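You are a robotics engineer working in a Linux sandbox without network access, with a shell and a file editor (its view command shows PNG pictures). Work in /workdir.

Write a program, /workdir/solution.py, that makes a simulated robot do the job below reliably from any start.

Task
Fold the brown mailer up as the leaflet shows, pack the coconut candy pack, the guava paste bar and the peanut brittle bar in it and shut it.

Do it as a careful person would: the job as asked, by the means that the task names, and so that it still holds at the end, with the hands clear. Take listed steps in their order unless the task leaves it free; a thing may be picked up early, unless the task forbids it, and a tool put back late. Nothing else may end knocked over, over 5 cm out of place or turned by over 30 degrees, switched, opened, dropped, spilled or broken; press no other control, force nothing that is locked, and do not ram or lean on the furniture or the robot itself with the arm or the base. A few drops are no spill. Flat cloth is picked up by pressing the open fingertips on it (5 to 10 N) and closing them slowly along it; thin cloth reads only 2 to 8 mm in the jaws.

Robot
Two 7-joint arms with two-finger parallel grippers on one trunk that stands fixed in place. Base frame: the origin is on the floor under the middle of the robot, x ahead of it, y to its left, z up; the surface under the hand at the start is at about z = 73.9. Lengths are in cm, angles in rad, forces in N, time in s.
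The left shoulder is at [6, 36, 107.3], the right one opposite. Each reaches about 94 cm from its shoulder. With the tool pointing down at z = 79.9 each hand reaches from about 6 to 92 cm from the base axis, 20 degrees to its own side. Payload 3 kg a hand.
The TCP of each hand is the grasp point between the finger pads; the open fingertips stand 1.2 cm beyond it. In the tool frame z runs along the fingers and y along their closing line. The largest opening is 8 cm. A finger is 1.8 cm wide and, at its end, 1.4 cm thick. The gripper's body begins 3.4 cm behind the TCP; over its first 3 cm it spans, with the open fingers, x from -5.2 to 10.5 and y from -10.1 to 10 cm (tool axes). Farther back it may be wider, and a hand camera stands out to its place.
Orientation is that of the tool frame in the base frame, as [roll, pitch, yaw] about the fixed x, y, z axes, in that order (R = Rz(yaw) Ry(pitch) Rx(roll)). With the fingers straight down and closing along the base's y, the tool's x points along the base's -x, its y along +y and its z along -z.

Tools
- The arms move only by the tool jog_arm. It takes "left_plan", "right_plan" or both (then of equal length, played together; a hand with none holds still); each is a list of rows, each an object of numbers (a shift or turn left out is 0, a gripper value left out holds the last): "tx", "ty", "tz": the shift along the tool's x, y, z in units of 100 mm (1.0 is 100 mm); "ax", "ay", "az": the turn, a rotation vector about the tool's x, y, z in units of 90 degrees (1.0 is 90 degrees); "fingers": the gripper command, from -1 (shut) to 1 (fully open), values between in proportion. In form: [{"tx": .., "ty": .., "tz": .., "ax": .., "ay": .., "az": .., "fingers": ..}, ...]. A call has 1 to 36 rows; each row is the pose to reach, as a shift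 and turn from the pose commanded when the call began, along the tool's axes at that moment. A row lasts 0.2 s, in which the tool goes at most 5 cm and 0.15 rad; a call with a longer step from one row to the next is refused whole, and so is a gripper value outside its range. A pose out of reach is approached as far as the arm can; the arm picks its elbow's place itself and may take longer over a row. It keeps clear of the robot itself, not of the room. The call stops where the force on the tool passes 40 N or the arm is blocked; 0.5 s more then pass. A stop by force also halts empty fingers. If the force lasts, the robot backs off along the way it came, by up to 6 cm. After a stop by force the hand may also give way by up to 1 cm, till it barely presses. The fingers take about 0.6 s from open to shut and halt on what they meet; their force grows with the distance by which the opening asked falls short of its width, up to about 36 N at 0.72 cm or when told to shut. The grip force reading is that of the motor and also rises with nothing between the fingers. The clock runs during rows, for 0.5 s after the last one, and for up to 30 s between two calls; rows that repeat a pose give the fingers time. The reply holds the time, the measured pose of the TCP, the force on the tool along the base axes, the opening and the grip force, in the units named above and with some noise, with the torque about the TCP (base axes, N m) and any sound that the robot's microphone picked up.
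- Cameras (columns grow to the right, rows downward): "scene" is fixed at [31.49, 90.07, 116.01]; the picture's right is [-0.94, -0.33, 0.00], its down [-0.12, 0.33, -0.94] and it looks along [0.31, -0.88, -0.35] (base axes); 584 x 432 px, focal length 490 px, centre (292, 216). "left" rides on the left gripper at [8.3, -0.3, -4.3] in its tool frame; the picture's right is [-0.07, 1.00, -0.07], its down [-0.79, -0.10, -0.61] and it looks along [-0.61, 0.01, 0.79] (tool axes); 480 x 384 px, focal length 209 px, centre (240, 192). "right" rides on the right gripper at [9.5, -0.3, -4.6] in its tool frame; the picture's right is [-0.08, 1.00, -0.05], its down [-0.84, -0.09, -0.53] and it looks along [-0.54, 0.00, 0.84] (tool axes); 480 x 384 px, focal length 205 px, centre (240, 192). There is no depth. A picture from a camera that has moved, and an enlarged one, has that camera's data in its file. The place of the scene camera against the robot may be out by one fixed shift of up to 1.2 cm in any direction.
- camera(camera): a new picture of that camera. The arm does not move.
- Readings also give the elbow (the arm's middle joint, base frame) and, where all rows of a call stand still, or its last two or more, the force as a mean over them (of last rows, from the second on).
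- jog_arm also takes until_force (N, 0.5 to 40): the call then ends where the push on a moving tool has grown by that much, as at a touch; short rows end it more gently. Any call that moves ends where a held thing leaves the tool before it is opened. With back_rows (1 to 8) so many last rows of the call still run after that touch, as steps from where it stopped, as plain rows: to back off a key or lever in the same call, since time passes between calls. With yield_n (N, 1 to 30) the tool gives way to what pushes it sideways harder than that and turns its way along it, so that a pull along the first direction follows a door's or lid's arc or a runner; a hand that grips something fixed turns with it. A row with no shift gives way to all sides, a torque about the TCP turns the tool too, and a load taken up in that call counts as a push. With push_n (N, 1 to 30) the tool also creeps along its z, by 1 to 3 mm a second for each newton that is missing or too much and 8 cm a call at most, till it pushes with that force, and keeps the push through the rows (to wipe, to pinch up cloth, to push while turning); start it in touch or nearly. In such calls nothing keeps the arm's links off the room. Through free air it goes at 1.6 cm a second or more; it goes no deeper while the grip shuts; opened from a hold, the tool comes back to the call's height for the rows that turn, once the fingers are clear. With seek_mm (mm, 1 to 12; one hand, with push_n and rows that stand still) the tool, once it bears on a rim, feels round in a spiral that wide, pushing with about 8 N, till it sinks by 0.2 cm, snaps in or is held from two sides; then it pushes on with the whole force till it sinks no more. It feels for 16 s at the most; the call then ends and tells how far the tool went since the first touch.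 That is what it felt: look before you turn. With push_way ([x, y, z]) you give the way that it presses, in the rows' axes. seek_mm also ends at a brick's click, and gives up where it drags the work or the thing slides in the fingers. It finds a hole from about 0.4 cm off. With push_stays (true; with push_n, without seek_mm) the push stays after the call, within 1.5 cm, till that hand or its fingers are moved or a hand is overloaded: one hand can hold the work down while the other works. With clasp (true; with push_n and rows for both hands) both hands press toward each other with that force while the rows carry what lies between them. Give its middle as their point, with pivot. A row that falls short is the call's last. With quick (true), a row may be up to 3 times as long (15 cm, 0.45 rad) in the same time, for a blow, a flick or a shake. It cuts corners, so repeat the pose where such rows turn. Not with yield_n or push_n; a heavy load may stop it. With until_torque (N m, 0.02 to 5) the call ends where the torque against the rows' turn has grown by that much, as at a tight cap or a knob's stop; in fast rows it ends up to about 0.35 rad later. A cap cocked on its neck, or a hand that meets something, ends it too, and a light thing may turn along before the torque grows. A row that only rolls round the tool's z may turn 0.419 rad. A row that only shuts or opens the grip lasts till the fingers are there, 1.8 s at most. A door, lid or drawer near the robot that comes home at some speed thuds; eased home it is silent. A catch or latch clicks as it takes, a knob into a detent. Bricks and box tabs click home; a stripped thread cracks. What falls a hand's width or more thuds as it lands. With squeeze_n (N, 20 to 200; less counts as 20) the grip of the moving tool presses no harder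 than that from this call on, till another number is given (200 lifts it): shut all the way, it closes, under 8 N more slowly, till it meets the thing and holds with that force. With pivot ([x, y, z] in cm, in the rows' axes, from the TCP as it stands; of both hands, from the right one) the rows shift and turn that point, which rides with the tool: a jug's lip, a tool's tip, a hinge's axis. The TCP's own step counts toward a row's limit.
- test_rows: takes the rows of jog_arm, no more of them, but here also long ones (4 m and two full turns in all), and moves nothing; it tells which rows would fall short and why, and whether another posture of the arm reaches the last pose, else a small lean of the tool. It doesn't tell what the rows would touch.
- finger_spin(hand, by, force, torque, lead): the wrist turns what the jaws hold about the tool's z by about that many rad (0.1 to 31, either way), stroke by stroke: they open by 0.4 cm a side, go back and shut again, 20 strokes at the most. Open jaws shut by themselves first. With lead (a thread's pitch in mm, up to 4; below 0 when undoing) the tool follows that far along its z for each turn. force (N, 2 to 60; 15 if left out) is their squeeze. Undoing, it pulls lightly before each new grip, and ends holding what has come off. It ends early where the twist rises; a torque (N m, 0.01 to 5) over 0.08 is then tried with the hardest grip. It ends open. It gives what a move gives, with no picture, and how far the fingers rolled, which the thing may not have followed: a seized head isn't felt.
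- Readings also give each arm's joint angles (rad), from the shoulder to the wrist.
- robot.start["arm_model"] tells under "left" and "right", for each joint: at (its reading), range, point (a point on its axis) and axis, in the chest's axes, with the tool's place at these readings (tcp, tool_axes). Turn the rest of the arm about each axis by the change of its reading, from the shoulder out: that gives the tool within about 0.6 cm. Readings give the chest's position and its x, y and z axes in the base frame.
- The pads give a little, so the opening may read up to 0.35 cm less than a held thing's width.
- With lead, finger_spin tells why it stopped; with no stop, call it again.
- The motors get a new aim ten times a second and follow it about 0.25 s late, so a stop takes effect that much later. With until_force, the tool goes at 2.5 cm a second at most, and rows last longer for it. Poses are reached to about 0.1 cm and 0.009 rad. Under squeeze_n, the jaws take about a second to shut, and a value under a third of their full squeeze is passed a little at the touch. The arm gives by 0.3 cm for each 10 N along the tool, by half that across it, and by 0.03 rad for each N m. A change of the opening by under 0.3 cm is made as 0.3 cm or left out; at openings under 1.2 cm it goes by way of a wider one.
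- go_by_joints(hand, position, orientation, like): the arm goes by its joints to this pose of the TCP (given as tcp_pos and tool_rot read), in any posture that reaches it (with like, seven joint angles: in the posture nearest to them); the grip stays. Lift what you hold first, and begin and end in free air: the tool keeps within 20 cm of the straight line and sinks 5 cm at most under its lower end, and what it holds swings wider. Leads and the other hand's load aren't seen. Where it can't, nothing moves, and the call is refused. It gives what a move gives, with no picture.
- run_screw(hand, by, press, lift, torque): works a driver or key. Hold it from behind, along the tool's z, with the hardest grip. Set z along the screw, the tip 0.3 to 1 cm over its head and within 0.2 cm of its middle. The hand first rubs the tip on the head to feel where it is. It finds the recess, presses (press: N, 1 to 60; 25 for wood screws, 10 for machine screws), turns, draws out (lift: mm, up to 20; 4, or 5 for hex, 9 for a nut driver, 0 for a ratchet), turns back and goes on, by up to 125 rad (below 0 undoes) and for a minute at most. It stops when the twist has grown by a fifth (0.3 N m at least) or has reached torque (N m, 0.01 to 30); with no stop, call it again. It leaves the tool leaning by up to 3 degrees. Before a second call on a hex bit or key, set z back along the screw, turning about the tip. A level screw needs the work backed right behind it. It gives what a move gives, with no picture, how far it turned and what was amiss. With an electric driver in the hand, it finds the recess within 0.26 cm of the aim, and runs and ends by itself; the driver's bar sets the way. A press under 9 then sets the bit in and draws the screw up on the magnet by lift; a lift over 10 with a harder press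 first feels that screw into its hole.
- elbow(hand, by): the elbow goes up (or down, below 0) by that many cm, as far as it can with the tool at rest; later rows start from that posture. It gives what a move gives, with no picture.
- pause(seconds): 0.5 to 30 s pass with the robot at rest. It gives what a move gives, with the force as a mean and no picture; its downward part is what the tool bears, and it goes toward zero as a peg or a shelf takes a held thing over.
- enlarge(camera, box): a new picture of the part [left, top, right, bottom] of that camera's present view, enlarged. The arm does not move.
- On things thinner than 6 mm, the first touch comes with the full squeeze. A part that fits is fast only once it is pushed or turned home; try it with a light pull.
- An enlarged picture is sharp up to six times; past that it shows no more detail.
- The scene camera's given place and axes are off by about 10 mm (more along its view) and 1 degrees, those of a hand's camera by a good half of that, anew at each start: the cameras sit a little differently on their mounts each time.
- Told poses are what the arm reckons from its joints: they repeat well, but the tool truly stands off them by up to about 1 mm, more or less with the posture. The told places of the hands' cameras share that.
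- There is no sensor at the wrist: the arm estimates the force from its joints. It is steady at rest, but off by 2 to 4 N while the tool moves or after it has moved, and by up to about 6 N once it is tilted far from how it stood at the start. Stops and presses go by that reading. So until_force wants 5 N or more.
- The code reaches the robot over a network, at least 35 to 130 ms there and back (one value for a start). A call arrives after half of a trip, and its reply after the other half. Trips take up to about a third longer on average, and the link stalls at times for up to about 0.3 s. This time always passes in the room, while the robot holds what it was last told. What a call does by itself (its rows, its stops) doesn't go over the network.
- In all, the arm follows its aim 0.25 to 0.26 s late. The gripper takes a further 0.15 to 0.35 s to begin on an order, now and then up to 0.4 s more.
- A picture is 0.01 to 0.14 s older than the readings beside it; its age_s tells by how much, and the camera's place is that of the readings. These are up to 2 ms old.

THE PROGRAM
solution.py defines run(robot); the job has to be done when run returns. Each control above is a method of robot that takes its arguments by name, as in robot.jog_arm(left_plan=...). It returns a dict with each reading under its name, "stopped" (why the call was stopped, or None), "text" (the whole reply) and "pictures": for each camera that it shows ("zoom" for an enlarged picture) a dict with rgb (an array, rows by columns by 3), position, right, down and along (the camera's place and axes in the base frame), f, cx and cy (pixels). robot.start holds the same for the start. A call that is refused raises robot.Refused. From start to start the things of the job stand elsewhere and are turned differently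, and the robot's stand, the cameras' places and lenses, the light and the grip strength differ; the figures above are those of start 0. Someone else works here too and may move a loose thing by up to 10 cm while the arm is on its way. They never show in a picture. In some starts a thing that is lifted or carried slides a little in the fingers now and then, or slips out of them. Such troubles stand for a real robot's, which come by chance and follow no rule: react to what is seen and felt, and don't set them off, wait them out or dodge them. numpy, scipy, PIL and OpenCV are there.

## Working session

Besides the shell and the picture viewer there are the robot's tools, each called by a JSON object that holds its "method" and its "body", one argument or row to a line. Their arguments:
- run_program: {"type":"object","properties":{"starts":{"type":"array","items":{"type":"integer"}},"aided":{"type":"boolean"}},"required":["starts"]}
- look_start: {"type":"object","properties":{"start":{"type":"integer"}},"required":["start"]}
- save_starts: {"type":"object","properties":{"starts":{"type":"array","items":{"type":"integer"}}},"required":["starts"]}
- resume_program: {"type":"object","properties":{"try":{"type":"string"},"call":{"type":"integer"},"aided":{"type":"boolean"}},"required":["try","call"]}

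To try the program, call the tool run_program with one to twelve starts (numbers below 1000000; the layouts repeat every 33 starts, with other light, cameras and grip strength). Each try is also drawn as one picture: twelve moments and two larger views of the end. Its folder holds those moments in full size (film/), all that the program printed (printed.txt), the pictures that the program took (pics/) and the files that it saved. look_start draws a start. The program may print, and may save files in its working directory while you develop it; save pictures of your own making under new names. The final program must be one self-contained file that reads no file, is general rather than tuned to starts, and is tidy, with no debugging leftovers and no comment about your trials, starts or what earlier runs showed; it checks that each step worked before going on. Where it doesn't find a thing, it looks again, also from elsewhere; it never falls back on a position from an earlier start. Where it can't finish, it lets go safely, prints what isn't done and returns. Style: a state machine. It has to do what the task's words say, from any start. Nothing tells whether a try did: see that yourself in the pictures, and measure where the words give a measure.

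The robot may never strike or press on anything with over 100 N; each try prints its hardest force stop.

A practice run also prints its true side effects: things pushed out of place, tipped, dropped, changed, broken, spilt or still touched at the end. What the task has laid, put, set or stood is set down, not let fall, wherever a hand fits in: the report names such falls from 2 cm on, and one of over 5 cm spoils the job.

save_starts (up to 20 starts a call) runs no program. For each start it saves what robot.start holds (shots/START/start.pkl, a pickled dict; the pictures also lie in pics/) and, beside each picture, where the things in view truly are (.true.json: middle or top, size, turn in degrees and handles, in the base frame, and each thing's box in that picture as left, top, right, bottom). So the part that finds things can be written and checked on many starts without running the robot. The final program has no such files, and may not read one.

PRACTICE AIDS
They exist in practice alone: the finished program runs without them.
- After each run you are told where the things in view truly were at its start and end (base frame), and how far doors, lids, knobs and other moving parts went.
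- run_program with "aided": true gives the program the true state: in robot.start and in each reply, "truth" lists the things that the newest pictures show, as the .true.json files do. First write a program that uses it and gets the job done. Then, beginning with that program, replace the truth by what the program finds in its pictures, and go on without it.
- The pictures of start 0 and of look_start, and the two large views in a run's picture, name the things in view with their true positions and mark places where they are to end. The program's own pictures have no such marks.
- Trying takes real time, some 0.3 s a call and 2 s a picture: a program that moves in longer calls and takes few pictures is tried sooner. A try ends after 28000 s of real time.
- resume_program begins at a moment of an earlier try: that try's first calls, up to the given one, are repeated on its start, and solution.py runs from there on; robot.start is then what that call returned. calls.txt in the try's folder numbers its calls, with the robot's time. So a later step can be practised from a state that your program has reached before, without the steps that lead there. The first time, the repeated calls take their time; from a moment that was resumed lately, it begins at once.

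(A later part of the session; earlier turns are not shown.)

```bash
cd /workdir && cat src/a_geom.py src/b_model.py src/d_arms.py
```

```text
"""Folds the brown mailer, packs three sweets into it and shuts it.

The job is a state machine (class Job). Lengths are in cm and angles in degrees.

Mailer frame: the origin lies on the table under the middle of the mailer's base,
x runs to the right, y toward the lid and z up. Moves are written for the right
hand working on the right side; they are mirrored for the left hand.
"""
import contextlib
import copy
import itertools
import re
from collections import Counter, namedtuple

import cv2
import numpy as np
from scipy.spatial.transform import Rotation

HANDS = ("left", "right")
OTHER = {"left": "right", "right": "left"}
SIDE = {"left": -1, "right": 1}
COCONUT, GUAVA, PEANUT = SWEETS = ("coconut candy pack", "guava paste bar", "peanut brittle bar")


class Trouble(Exception):
    """A step did not have the result that it should have."""


# ---------------------------------------------------------------- geometry

X, Y, Z = np.eye(3)


def rot(axis, degrees):
    return Rotation.from_rotvec(np.asarray(axis, float) * np.radians(degrees)).as_matrix()


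def pose(position, axes=np.eye(3)):
    result = np.eye(4)
    result[:3, :3], result[:3, 3] = axes, position
    return result


def hinge(point, axis, degrees):
    """The turn about an axis through a point."""
    turn = rot(axis, degrees)
    return pose(point - turn @ point, turn)


def apply(frame, points):
    return np.asarray(points, float) @ frame[:3, :3].T + frame[:3, 3]


def raised(frame, by):
    return pose([0, 0, by]) @ frame


def distance(a, b):
    """The shift and the turn (rad) between two poses."""
    turn = Rotation.from_matrix(a[:3, :3].T @ b[:3, :3])
    return np.linalg.norm(a[:3, 3] - b[:3, 3]), turn.magnitude()


def blend(a, b, share):
    turn = Rotation.from_matrix(a[:3, :3].T @ b[:3, :3]).as_rotvec()
    axes = a[:3, :3] @ Rotation.from_rotvec(turn * share).as_matrix()
    return pose(a[:3, 3] + share * (b[:3, 3] - a[:3, 3]), axes)


def cos_sin(degrees):
    return np.cos(np.radians(degrees)), np.sin(np.radians(degrees))


def wrapped(degrees):
    return (degrees + 180) % 360 - 180


def at_height(points, z):
    points = np.asarray(points, float)
    return np.concatenate([points, np.full(points.shape[:-1] + (1,), z)], -1)


def rectangle(left, right, low, high):
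    return [(left, low), (right, low), (right, high), (left, high)]


# ---------------------------------------------------------------- shapes
# A thing's state is a dict: x, y, z, yaw, and its fold angles or its size.

CARD = 0.3
SWEET_HEIGHT = 1.65


class Slab:
    """A flat outline of some thickness, with points and outward normals along its rim."""

    def __init__(self, corners, thickness=CARD, spacing=0.8):
        corners = np.array(corners, float)
        if cv2.contourArea(corners.astype(np.float32), oriented=True) < 0:
            corners = corners[::-1]
        rim, normals = [], []
        for a, b in zip(corners, np.roll(corners, -1, 0)):
            length = np.linalg.norm(b - a)
            count = max(1, round(length / spacing))
            rim += [a + (b - a) * (i + 0.5) / count for i in range(count)]
            normals += [np.array([b[1] - a[1], a[0] - b[0]]) / length] * count
        self.corners, self.thickness = corners, thickness
        self.rim, self.normals = np.array(rim), np.array(normals)


Panel = namedtuple("Panel", "parent crease outward slab")


def mailer_panels():
    """The cutting pattern: each panel hangs on its parent, 'crease' cm along 'outward'."""
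    def both_halves(half):
        return Slab(half + [(-x, y) for x, y in half[::-1]])

    front = [(0.5, -12.15), (1.05, -13.1), (9.5, -13.1), (9.5, -5.65)]
    tuck = [(8.3, 24.12), (8.3, 28.75), (8.0, 29.9), (7.15, 30.75), (6.0, 31.05)]
    ear = [(9.5, 5.95), (14.35, 5.95), (14.75, 6.4), (14.75, 11.35), (12.3, 12.75), (9.5, 12.95)]
    wing = [(8.7, 13.4), (10, 13.6), (11.3, 14.2), (12.9, 15.35), (14.2, 16.6), (15.35, 18),
            (15.35, 21.1), (8.7, 23.45)]
    inner = [(18.02, -5.4), (25.45, -5.1), (25.45, 5.1), (18.02, 5.4)]
    panels = {
        "base": Panel(None, -5.65, -Y, both_halves([(9.82, -5.65), (9.82, 5.65)])),
        "front": Panel("base", 5.65, -Y, both_halves(front)),
        "back": Panel("base", 5.65, Y, both_halves([(9.5, 5.65), (9.5, 13.15)])),
        "lid": Panel("back", 13.15, Y, both_halves([(8.7, 13.15), (8.7, 24.12)])),
        "tuck": Panel("lid", 24.12, Y, both_halves(tuck)),
    }
    for side, sign in SIDE.items():
        for name, parent, crease, corners in (
                ("front ear", "front", 9.49, np.multiply(ear, [1, -1])),
                ("back ear", "back", 9.49, ear),
                ("wing", "lid", 8.7, wing),
                ("wall", "base", 9.82, rectangle(9.82, 17.33, -5.8, 5.8)),
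                ("top", f"{side} wall", 17.33, rectangle(17.33, 18.02, -5.6, 5.6)),
                ("inner", f"{side} top", 18.02, inner)):
            slab = Slab(np.multiply(corners, [sign, 1]))
            panels[f"{side} {name}"] = Panel(parent, crease, sign * X, slab)
    return panels


PANELS = mailer_panels()
SWEET = Slab(rectangle(-5, 5, -2.5, 2.5), SWEET_HEIGHT, 0.5)


def frame_of(state):
    return pose([state["x"], state["y"], state["z"]], rot(Z, state["yaw"]))


def folded(state, name, angle):
    """The state with one crease at another angle. A side wall's three creases go together."""
    return {**state, **{name.replace("wall", panel): angle for panel in ("wall", "top", "inner")}}


def panel_frames(state):
    """For each panel, the frame that takes it from the flat pattern to where it stands."""
    frames = {None: frame_of(state)}
    for name, panel in PANELS.items():
        crease = panel.crease * panel.outward + CARD / 2 * Z
        axis = [panel.outward[1], -panel.outward[0], 0]
        frames[name] = frames[panel.parent] @ hinge(crease, axis, state.get(name, 0))
    return frames


def mailer_shape(state):
    frames = panel_frames(state)
    return [(frames[name], panel.slab) for name, panel in PANELS.items()]


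def sweet_shape(state):
    return [(frame_of(state) @ np.diag([state["length"] / 10, state["width"] / 5, 1, 1]), SWEET)]


def footprint(shape):
    return [apply(frame, at_height(slab.corners, 0))[:, :2] for frame, slab in shape]


# ---------------------------------------------------------------- moving

TIP = 1.2
FINGER_HALF_WIDTH, FINGER_THICKNESS = 0.86, 1.33
SHOULDER = {"left": np.array([6.0, 36.0]), "right": np.array([6.0, -36.0])}
NEAR_REACH, FAR_REACH = 28.5, 78.0
HALTS = 3
HAND_OUTLINE = np.array([(11, 0, 0), (2.6, 10.2, 0), (-2.6, 10.2, 0), (-5.2, 0, 0),
                         (-2.6, -10.2, 0), (2.6, -10.2, 0)])
CAMERA_SIDE, BLIND_SIDE = (FINGER_HALF_WIDTH, 0, 0), (-FINGER_HALF_WIDTH, 0, 0)


def facing(yaw, lean=0, nod=0):
    """Fingers down, the camera to the front (yaw 0) or outward (yaw 90).

    'lean' tips the wrist outward and 'nod' tips it to the front.
    """
    return rot(X, nod) @ rot(Y, lean) @ rot(Z, yaw) @ np.column_stack([-Y, -X, -Z])


def tool_at(point, axes, spot=(0, 0, 0)):
    """The tool pose that puts 'spot' (tool axes, from between the fingertips) on a point."""
    return pose(point - axes @ (spot + TIP * Z), axes)


def mirrored(hand, tool):
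    return tool if hand == "right" else np.diag([-1, 1, 1, 1]) @ tool @ np.diag([1, -1, 1, 1])


def reach_of(hand, point):
    return np.linalg.norm(point[..., :2] - SHOULDER[hand], axis=-1)


def off_shoulder(hand, tool):
    """The pose, shifted outward if the arm could not fold up enough to rise from it."""
    stretch = max(0, NEAR_REACH / reach_of(hand, tool[:3, 3]) - 1)
    return pose([*stretch * (tool[:2, 3] - SHOULDER[hand]), 0]) @ tool


def easy_yaw(hand, point):
    """Where the camera points when the wrist is in the middle of its range."""
    x, y = point[:2] - SHOULDER[hand]
    return np.degrees(np.arctan2(y, x)) - 135 * SIDE[hand]


def twist_of(hand, tool):
    return wrapped(np.degrees(np.arctan2(tool[1, 0], tool[0, 0])) - easy_yaw(hand, tool[:3, 3]))


class Arms:
    """Moves the tools through poses in the base frame."""

    def __init__(self, robot):
        self.robot, self.reading = robot, robot.start
        self.aim, self.held, self.clicks = {}, {}, 0
        self.take_bearings(*HANDS)

    def take_bearings(self, *hands):
        """Reckons the next moves from where these tools really are."""
        self.aim.update({hand: self.measured(hand) for hand in hands})

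    def measured(self, hand):
        axes = Rotation.from_euler("xyz", self.reading[f"{hand}_tool_rot"]).as_matrix()
        return pose(self.reading[f"{hand}_tcp_pos"], axes)

    def give(self, hand):
        """How far the tool is kept from going down to its aim."""
        return self.measured(hand)[2, 3] - self.aim[hand][2, 3]

    def opening(self, hand):
        return self.reading[f"{hand}_width"]

    def wait(self, seconds):
        self.reading = self.robot.pause(seconds=seconds)

    def picture(self, hand):
        """A picture by the hand's camera, with the shape of the fingers that stand in its view."""
        outline = np.array([(-0.2, 1.5), (1.9, 1.5), (6.5, -3.4), (-0.2, -3.4)]) + [self.opening(hand) / 2, 0]
        frame = self.measured(hand) @ pose(-1.2 * X, np.column_stack([Y, Z, X]))
        fingers = [(frame, Slab(outline * [sign, 1], 2.4)) for sign in (-1, 1)]
        return {**self.robot.camera(camera=hand)["pictures"][hand], "fingers": fingers}

    def row(self, hand, tool, opening):
        change = np.linalg.inv(self.aim[hand]) @ tool
        turn = Rotation.from_matrix(change[:3, :3]).as_rotvec() / (np.pi / 2)
        row = dict(zip(("tx", "ty", "tz", "ax", "ay", "az"), map(float, [*change[:3, 3] / 10, *turn])))
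        if opening is not None:
            row["fingers"] = float(np.clip(opening / 4 - 1, -1, 1))
        return row

    def move(self, ways, jaws=None, step=3.0, turn=0.14, halts=HALTS, **options):
        """Leads each hand through its poses. 'jaws' and 'step' hold for all poses or are given for each.

        After a harmless stop or a single jolt it goes on, turning more slowly.
        """
        count = max(map(len, ways.values()))
        ways = {hand: [self.aim[hand], *way] + [way[-1]] * (count - len(way)) for hand, way in ways.items()}
        rows = []
        for i in range(count):
            gaps = [distance(way[i], way[i + 1]) for way in ways.values()]
            opening, stride = (value[i] if np.ndim(value) else value for value in (jaws, step))
            parts = max(1, int(np.ceil(np.max(np.divide(gaps, [stride, turn])) - 1e-6)))
            rows += [({hand: blend(way[i], way[i + 1], (j + 1) / parts) for hand, way in ways.items()}, opening, stride)
                     for j in range(parts)]
        while rows:
            batch = rows[:36]
            plans = {f"{hand}_plan": [self.row(hand, tools[hand], opening) for tools, opening, _ in batch]
                     for hand in ways}
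            self.reading = self.robot.jog_arm(**plans, **options)
            self.clicks += (self.reading.get("heard") or "").count("click")
            stop = self.reading["stopped"] or next(
                (f"{key}: {why}" for key, why in self.reading.items() if "out of reach" in key), None)
            if stop:
                number = re.search(r"row (\d+)", stop)
                jolt = "passed its limit" in stop and halts == HALTS and "until_force" not in options
                if not ((self.get_over(stop, ways) or jolt) and halts and number):
                    raise Trouble(stop)
                tools, jaws, step = zip(*(rows[int(number[1]) - ("out of reach" not in stop):] or rows[-1:]))
                return self.move({hand: [each[hand] for each in tools] for hand in ways}, jaws, step, turn / 2,
                                 halts - 1, **options)
            self.aim.update(batch[-1][0])
            rows = rows[len(batch):]

    def get_over(self, stop, moving):
        """Takes stock after a call was stopped, and tells whether the move may go on."""
        hand = next((hand for hand in HANDS if f"({hand} hand)" in stop), None)
        self.take_bearings(*moving)
        if hand and "left the tool" in stop:
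            still_held = self.carries(hand) if self.held.get(hand) in SWEETS else self.pinches(hand)
            return still_held or not self.held.pop(hand, None)
        if "passed its limit" in stop:
            for resting in set(HANDS) - set(moving):
                wanted = self.aim[resting]
                self.take_bearings(resting)
                if resting == hand and distance(wanted, self.aim[hand])[0] < 1.5:
                    self.go(hand, wanted, step=0.2)
                    return True
        return "out of reach" in stop

    def pinches(self, hand):
        """Whether the shut jaws have one sheet of card between them."""
        return 0.12 < self.opening(hand) < 0.5

    def carries(self, hand):
        """Whether the jaws press on something as wide as a sweet."""
        return self.opening(hand) > 2 and self.reading[f"{hand}_grip_force"] > 0.8

    def go(self, hand, way, jaws=None, **options):
        self.move({hand: [way] if isinstance(way, np.ndarray) else way}, jaws, **options)

    def approach(self, hand, way, jaws=None, **options):
        """Goes briskly, but slowly on the last leg, where the fingers come near the work."""
        self.go(hand, way, jaws, step=[3.0] * (len(way) - 1) + [0.6], **options)

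    def lift(self, hand, by, **options):
        self.go(hand, raised(self.aim[hand], by), **options)

    def touch_down(self, hand):
        """Lowers the tool till something bears it, and leaves it there without a push."""
        if self.give(hand) > 0.15:
            self.lift(hand, self.give(hand) + 0.3)
        self.take_bearings(hand)
        for _ in range(10):
            self.lift(hand, -0.3, step=0.15)
            if self.give(hand) > 0.15:
                self.lift(hand, self.give(hand))
                return
        raise Trouble(f"the {hand} hand does not meet the table")

    def set_jaws(self, hand, *openings, **options):
        self.go(hand, [self.aim[hand]] * len(openings), openings, **options)

    def raise_elbow(self, hand):
        """Brings an elbow that has drifted sideways back over the line from shoulder to wrist."""
        x, y = apply(self.aim[hand], -21 * Z)[:2] - SHOULDER[hand]
        if abs((self.reading[f"{hand}_elbow"][:2] - SHOULDER[hand]) @ [-y, x]) > 9 * np.hypot(x, y):
            with contextlib.suppress(self.robot.Refused):
                self.reading = self.robot.elbow(hand=hand, by=20)
            self.take_bearings(hand)

    def unwind(self, hand, height):
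        """Takes an arm whose wrist has flipped or whose elbow has swung round back to a posture like its first."""
        joints = self.reading[f"{hand}_joint angles"]
        if abs(joints[2]) < 0.7 and abs(joints[4]) < 2.7 and joints[5] > -0.2:
            return
        with contextlib.suppress(Trouble):
            self.lift(hand, max(0, height - self.aim[hand][2, 3]), step=4.5)
        with contextlib.suppress(self.robot.Refused):
            self.reading = self.robot.go_by_joints(
                hand=hand, position=[42, -30 * SIDE[hand], float(height)], orientation=[np.pi, 0, np.pi],
                like=[0, -0.3, 0, 2.3, 0, 1.1, 0])
        self.take_bearings(hand)

    def route(self, hand, goal):
        """A way to a far pose that keeps off the shoulder and within the wrist's range."""
        start, way = self.aim[hand], []
        twists = twist_of(hand, start), twist_of(hand, goal)
        for share in (0.25, 0.5, 0.75):
            point = off_shoulder(hand, blend(start, goal, share))[:3, 3]
            way.append(pose(point, facing(90 + easy_yaw(hand, point) + np.interp(share, [0, 1], twists))))
        return way + [goal]
```

```bash
cd /workdir && sed -n 325,662p src/f_job.py
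```

```text
            place = {**self.mailer, "y": self.mailer["y"] + shift * SIDE[hand]}
            if away[Grid.drawn(footprint(mailer_shape(place)))].min() > (2 if shift else 0.5):
                break
        if shift:
            self.arms.go(hand, self.arms.route(hand, self.aside(hand)))
            self.pinch_rim(OTHER[hand])
            self.draw_to(place)
            self.stand_back()
        return shift > 0

    def release(self, hand, name):
        self.let_go(hand, min(self.sweets[name]["width"] + 0.7, 6.2))

    # -- states: after a failure

    def recover(self):
        """Gets the working hand clear, and the holding hand back to its place."""
        self.last_look = self.presser = None
        if self.mailer is None:
            return self.pending
        if self.holder and not self.arms.pinches(self.holder):
            self.holder = None
        for hand in HANDS:
            if hand != self.holder:
                self.withdraw(hand)
                self.arms.unwind(hand, 114)
        if self.pending in (self.survey, self.plan_slide):
            return self.pending
        self.arms.move({hand: self.arms.route(hand, self.aside(hand)) for hand in HANDS if hand != self.holder})
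        if self.pending in (self.pack_sweet, self.lower_lid, self.tuck_in):
            return self.pending
        if self.holder is None:
            return self.catch_front if self.pending == self.fold_back else self.take_front
        self.lower_base()
        return self.pending

    def catch_front(self):
        """Takes the front wall in the air if the mailer has come to rest on its lid, and sets the base down."""
        hand = self.first
        self.arms.move({each: [self.at(each, [27, 0, 24], facing(85))] for each in HANDS}, 8)
        views = [self.view(each) for each in HANDS]
        try:
            for _ in range(2):
                self.mailer = sprung_back(views, self.mailer)
                self.track(views)
        finally:
            tipped = self.mailer.pop("base")
        if tipped < 12:
            return self.take_front

        def on_wall(share, length):
            tool = self.on_front(hand, np.interp(share, [0, 1], [self.mailer["front"], 90]), length)
            return self.swung(tool, BACK_CREASE, (share - 1) * tipped)

        self.arms.approach(hand, [raised(on_wall(0, 10), 4), on_wall(0, 10), on_wall(0, 4.3)], 6)
        self.pinch(hand, "front wall")
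        self.arms.go(hand, [on_wall(share, 5) for share in np.linspace(0, 1, 7)], step=1.2)
        self.holder, self.mailer["front"] = hand, 90
        self.set_down()
        self.free(hand)
        return self.resume

    def give_up(self):
        """Lets go of everything, with the mailer standing on the table."""
        if self.holder:
            self.withdraw(OTHER[self.holder])
            self.lower_base()
        for hand in HANDS if self.mailer else ():
            self.withdraw(hand)
        return None

    # -- states: getting ready

    def survey(self):
        """Finds the blank, and by its known outline how the hand cameras really sit."""
        self.rise()
        pictures = []
        for station in STATIONS + (OUTER_STATIONS if self.failures else ()):
            self.go_overhead(station)
            pictures += [(self.arms.picture(hand), hand) for hand in HANDS]
        views = [View(*picture) for picture in pictures]
        self.mailer = find_blank(views, 74.0)
        self.tones = {hand: card_tone([v for v in views if v.hand == hand], self.mailer) for hand in HANDS}
        self.survey_views = [View(picture, hand, self.tones[hand]) for picture, hand in pictures]
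        self.calibrate({"z": 1.5})
        return self.feel_table

    def calibrate(self, also):
        mounts = {(hand, i): doubt for hand in HANDS for i, doubt in enumerate(MOUNT_DOUBT)}
        fit = fit_outline(mailer_shape, self.mailer, {"x": 3, "y": 3, "yaw": 5, **mounts, **also},
                          self.survey_views, (16, 12, 8, 5, 3, 3))
        if fit.share < 0.6:
            raise Trouble("the pictures do not agree on where the mailer lies")
        self.mounts = {hand: mount_of(fit.state, hand) for hand in HANDS}
        self.mailer = {key: fit.state[key] for key in PIVOT}
        views = [view.corrected(self.mounts[view.hand]) for view in self.survey_views]
        self.sweets = find_sweets(views, self.mailer, SWEETS)
        if len(self.sweets) < len(SWEETS):
            raise Trouble("not all the sweets are to be seen")
        self.table = Table(views, self.mailer, self.sweets)

    def feel_table(self):
        """Measures the table's height with the fingertips of both hands."""
        things = [mailer_shape(self.mailer), *map(sweet_shape, self.sweets.values())]
        bare = ((Grid.away_from(Grid.drawn(footprint(sum(things, [])))) > 4)
                & (self.table.inside > 4) & (self.table.room > 13))
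        heights = []
        for hand in HANDS:
            spots = Grid.POINTS[bare & (reach_of(hand, Grid.POINTS) > 40) & (Grid.POINTS[..., 1] * SIDE[hand] < 0)]
            spot = spots[np.linalg.norm(spots - [46, -18 * SIDE[hand]], axis=1).argmin()]
            touch = tool_at([*spot, self.mailer["z"]], facing(90 + easy_yaw(hand, spot)))
            self.arms.approach(hand, self.arms.route(hand, raised(touch, 28)) + [raised(touch, 4), raised(touch, 0.9)], 0)
            self.arms.touch_down(hand)
            heights.append(self.arms.aim[hand][2, 3] - TIP + 0.01)
            self.arms.lift(hand, 30, step=4.5)
        if np.ptp(heights) > 0.22:
            raise Trouble("the hands do not agree on the table's height")
        self.mailer["z"] = np.mean(heights)
        self.calibrate({})
        self.work, self.tray_place = map(self.table.work_place, (BLANK_ZONE, TRAY_ZONE))
        self.first, self.edge = self.table.edge_place(self.work)
        return self.plan_slide

    def plan_slide(self):
        """Looks at the table afresh and decides what to move next."""
        self.rise()
        self.go_overhead(STATIONS[-1])
        views = [self.view(hand) for hand in HANDS]
        self.mailer = find_blank(views, self.table.z)
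        self.track(views)
        self.sweets.update(find_sweets(views, self.mailer, SWEETS))
        before, self.path = self.path, self.table.slide_path(self.mailer, self.edge)
        if before and len(self.path) < len(before) - 3:
            del self.failures["slide_blank"]
        return self.park_sweet if self.in_the_way() else self.slide_blank

    def room_needed(self):
        """The part of the table that the blank and the hands pass over."""
        places = self.path + places_between(self.edge, self.work)
        hands = [(frame_of(place), LOW_ZONE) for place in places_between(self.work, self.tray_place)]
        return Grid.drawn(footprint(sum(map(mailer_shape, places), hands)))

    def in_the_way(self):
        away = Grid.away_from(self.room_needed())
        return [name for name, sweet in self.sweets.items()
                if away[Grid.drawn(footprint(sweet_shape(sweet)))].min() < 1]

    def park_sweet(self):
        """Sets a sweet down out of the mailer's way, or first one that hems it in."""
        blocking = self.in_the_way()
        name = max(SWEETS, key=lambda name: (self.grip_frame(self.side_of(self.sweets[name]), name)[1] > 0.4,
                                             name in blocking))
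        hand, others = self.side_of(self.sweets[name]), [self.sweets[other] for other in SWEETS if other != name]
        spot = self.table.parking_place(hand, self.sweets[name], others, self.room_needed())
        self.pick(hand, name)
        yaw = easy_yaw(hand, spot) + np.clip(twist_of(hand, self.last_grip), -90, 90)
        place = tool_at([*spot, self.table.z + 0.55], facing(90 + yaw))
        self.arms.go(hand, self.arms.route(hand, raised(place, 3.5)), step=2)
        self.arms.go(hand, place, step=0.5)
        self.release(hand, name)
        self.arms.lift(hand, 6)
        self.sweets[name].update(x=spot[0], y=spot[1], yaw=yaw)
        return self.plan_slide

    def slide_blank(self):
        """Slides the blank toward the table's edge with a fingertip in two of its inner corners."""
        count, grips = self.table.stroke(self.path)
        if count < 2:
            raise Trouble("the hands have no room to slide the mailer")

        def tools(places, gap, *heights):
            return {hand: [frame_of(place) @ corner_tool(*grips[hand], gap, z) for place in places for z in heights]
                    for hand in HANDS}

        above = tools([self.mailer], 0.5, 29, 9)
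        self.arms.move({hand: self.arms.route(hand, high) + [low] for hand, (high, low) in above.items()}, 0, step=4.5)
        self.track([self.view(hand) for hand in HANDS])
        if not self.lies_at(self.path[0]):
            raise Trouble("the mailer has been moved")
        self.arms.move(tools([self.mailer], 0.5, 2.5), step=1.5)
        try:
            self.arms.move(tools([self.mailer], 0.5, 0.1), step=0.4, until_force=12)
            self.arms.move(tools([self.mailer] + self.path[1:count], 0, 0.1), step=1.2)
            self.mailer = dict(self.path[count - 1])
            self.arms.move(tools([self.mailer], 0.4, 0.1))
        finally:
            self.arms.move({hand: [raised(tool, 6)] for hand, tool in self.arms.aim.items()}, step=2)
        return self.lift_front if count == len(self.path) else self.plan_slide

    # -- states: the tray

    def lift_front(self):
        """Lifts the jutting front wall from below and stands it up."""
        hand, other = self.first, OTHER[self.first]
        self.rise()
        self.go_overhead(STATIONS[1])
        self.track([self.view(each) for each in HANDS])
        opening, press = 7.9, facing(90, 24)
        jut = -self.table.depth(apply(frame_of(self.mailer), [GRIP_X * SIDE[hand], FRONT_CREASE - WALL, 0]))
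        if jut < OVERHANG - 0.9 or not self.lies_at(self.edge):
            raise Trouble("the mailer does not lie at the table's edge")
        start = self.under_front(hand, 0, 14, opening, 1.3, gap=1.2)
        self.arms.move({hand: self.arms.route(hand, raised(start, 6)),
                        other: self.arms.route(other, self.at(other, [6, 4, 8], press))}, opening, step=4.5)
        self.press_flat(other, [3, 4], press, opening)
        self.arms.go(hand, [start] + [self.under_front(hand, angle, nod, opening, depth) for angle, nod, depth in (
            (0, 14, 1.3), (6, 21, 1.7), (12, 26, 1.95), (24, 33, 2.5))], step=0.8)
        for angle, opening, depth in ((33, 6, 2.9), (41, 4.2, 3.2), (48, 2.6, 3.4)):
            self.arms.go(hand, self.under_front(hand, angle, 35, opening, depth), opening, step=0.2)
        self.arms.go(hand, self.on_front(hand, 55, 4.1))
        self.pinch(hand, "front wall")
        self.arms.go(other, [raised(self.arms.aim[other], 3), self.at(other, [10, 4, 10], press)])
        self.stand_front_up(hand)
        return self.draw_to_work

    def draw_to_work(self):
        """Brings the mailer to where both arms have room for it."""
        other = OTHER[self.holder]
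        self.draw_to(self.work, other)
        self.set_down()
        self.look(other)
        if not self.arms.pinches(self.holder) or not self.lies_at(self.work):
            raise Trouble("the mailer has not come along")
        return self.fold_back

    def fold_back(self):
        """Holds the lid down and swings the base over it, which creases the back wall."""
        hand, other = self.holder, OTHER[self.holder]
        self.look(other, "back")
        if self.mailer["back"] > 48:
            return self.move_on
        axes, corner = facing(180, 12, -15), (FINGER_HALF_WIDTH, FINGER_THICKNESS, 0)
        height = 18 * np.tan(np.radians(self.mailer["back"]))
        self.arms.go(other, [self.at(other, [12, 14, 7 + height], facing(135))]
                     + [self.at(other, [8, 20, z], axes, corner) for z in (4 + height, 1.2, -0.4)], 0,
                     step=[3, 3, 0.7, 0.25])
        with contextlib.suppress(Trouble):
            self.arms.go(hand, [self.carried(angle) for angle in SWING[4:]])
        if not self.arms.pinches(hand):
            raise Trouble("the front wall has slipped out of the fingers")
        self.arms.wait(5)
        self.mailer["back"] = 60
        self.lower_base(80)
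        self.arms.go(other, [raised(self.arms.aim[other], 4), self.at(other, [19, 16, 12], facing(150)),
                             self.at(other, [30, 12, 20], facing(120)), self.at(other, [32, 3, 24], facing(90))])
        self.lower_base()
        self.look(other, "back")
        self.expect("back", 48, 100)
        return self.move_on

    def move_on(self):
        """With the lid off the table, the mailer can stand where the arms reach better."""
        self.work, self.pending = self.tray_place, self.crease_back
        return self.resume

    def crease_back(self):
        """Bends the back wall far over the base, so that it springs back to upright."""
        hand, other = self.holder, OTHER[self.holder]
        self.look(other, "back")
        self.arms.go(other, self.at(other, [22, 0, 14], facing(90, 15)), 6)
        self.press_flat(other, [22, 0], facing(90, 15), 6)
        self.arms.go(hand, [self.swung(self.hold, FRONT_CREASE, angle) for angle in (12, 23, 35)])
        self.let_go(hand, 4)
        self.mailer["front"] = 48
        self.arms.go(hand, [self.on_front(hand, 55, 8.5), self.at(hand, [GRIP_X, -8, 11], facing(90)),
                            self.at(hand, [18, -3, 19], facing(90))])

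        def behind(angle, length=6.7):
            c, s = cos_sin(angle)
            point = [2, BACK_CREASE + length * c + CARD / 2 * s, CARD / 2 + length * s - CARD / 2 * c]
            return self.at(hand, point, facing(180, nod=-np.interp(angle, [125, 145], [12, 0])), BLIND_SIDE)

        over, rest = [(105, 22.5), (118, 22), (129, 21), (130, 15), (130, 8)], min(self.mailer["back"], 75)
        self.arms.go(hand, [self.at(hand, [21, 10, 28], facing(140)), behind(rest, 29.5),
                            behind(rest - 5, 27), behind(rest - 4, 23)], 0)
        self.arms.go(hand, [behind(*place) for place in [(75, 22.5), (90, 22.5), *over, (130, 6.7)]], step=1.2)
        self.arms.go(hand, [behind(angle) for angle in range(139, 164, 6)], step=0.15)
        self.arms.wait(5 + 5 * self.failures["crease_back"])
        self.mailer.update({"back": 93, "left back ear": -37, "right back ear": -37})
        self.arms.go(hand, [behind(150), behind(135)] + [behind(*place) for place in [*over[::-1], (85, 23)]], step=1.5)
        self.arms.go(hand, [behind(85, 29), self.at(hand, [20, 3, 29], facing(120))])
        self.look(hand, "back", "front")
        self.expect("back", 85, 110)
        self.finish("back wall")
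        self.first, self.pending = hand, self.fold_ears
        return self.take_front

    def take_front(self):
        """Takes hold of the front wall where it has sprung back to."""
        hand, other = self.first, OTHER[self.first]
        self.look(hand, *(() if self.formed() else ("back", "front")), "lid")
        if self.mailer["front"] > 75:
            self.pinch_rim(hand)
            return self.resume
        start = self.under_front(hand, 30, 30, 5.4, gap=1)
        self.arms.approach(hand, [self.at(hand, [GRIP_X, -9, 13], facing(90)), raised(start, 5), start], 5.4)
        self.arms.go(hand, self.on_front(hand, 55), step=1)
        self.pinch(hand, "front wall")
        self.arms.go(other, [raised(self.arms.aim[other], 3), self.at(other, [24, -4, 14], facing(60))], 4)
        self.stand_front_up(hand)
        self.set_down()
        self.free(hand)
        return self.resume

    def resume(self):
        """Draws the held mailer back to the work place if it has strayed."""
        if not self.lies_at(self.work):
            self.draw_to(self.work, OTHER[self.holder])
        return self.pending

    def fold_ears(self):
        """Folds the two ears of one side square to their walls."""
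        hand = self.hand_for("ears")
        front, back = f"{hand} front ear", f"{hand} back ear"
        self.look(hand, "back", front, back)
        for ear, fold in ((front, self.fold_front_ear), (back, self.fold_back_ear)):
            if self.mailer[ear] < 77:
                fold(hand, 5 + 5 * self.failures["fold_ears"])
                self.mailer[ear] = 87
        self.look(hand, "back", front, back)
        self.expect(front, 77, 125)
        self.expect(back, 77, 125)
        self.finish(f"{hand} ears")
        return self.fold_wall if f"{OTHER[hand]} ears" in self.done else self.fold_ears

    def fold_front_ear(self, hand, seconds):
        """Sweeps the ear round with the shut fingers, far enough to spring back square."""
        def beside(angle, z=5.1, gap=0.0):
            c, s = cos_sin(angle)
            across, along = np.abs(cos_sin(angle + 25))
            gap += CARD / 2 + FINGER_HALF_WIDTH * across + FINGER_THICKNESS * along
            return self.at(hand, [9.49 + 3.3 * c + gap * s, FRONT_CREASE + 3.3 * s - gap * c, z], facing(-25))

        self.arms.approach(hand, [beside(0, 9, 1.2), beside(0, gap=1.2)], 0)
        self.arms.go(hand, [beside(angle) for angle in range(0, 151, 10)])
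        self.arms.wait(seconds)
        self.arms.go(hand, [beside(angle) for angle in range(135, 59, -15)] + [beside(60, 12)])
```

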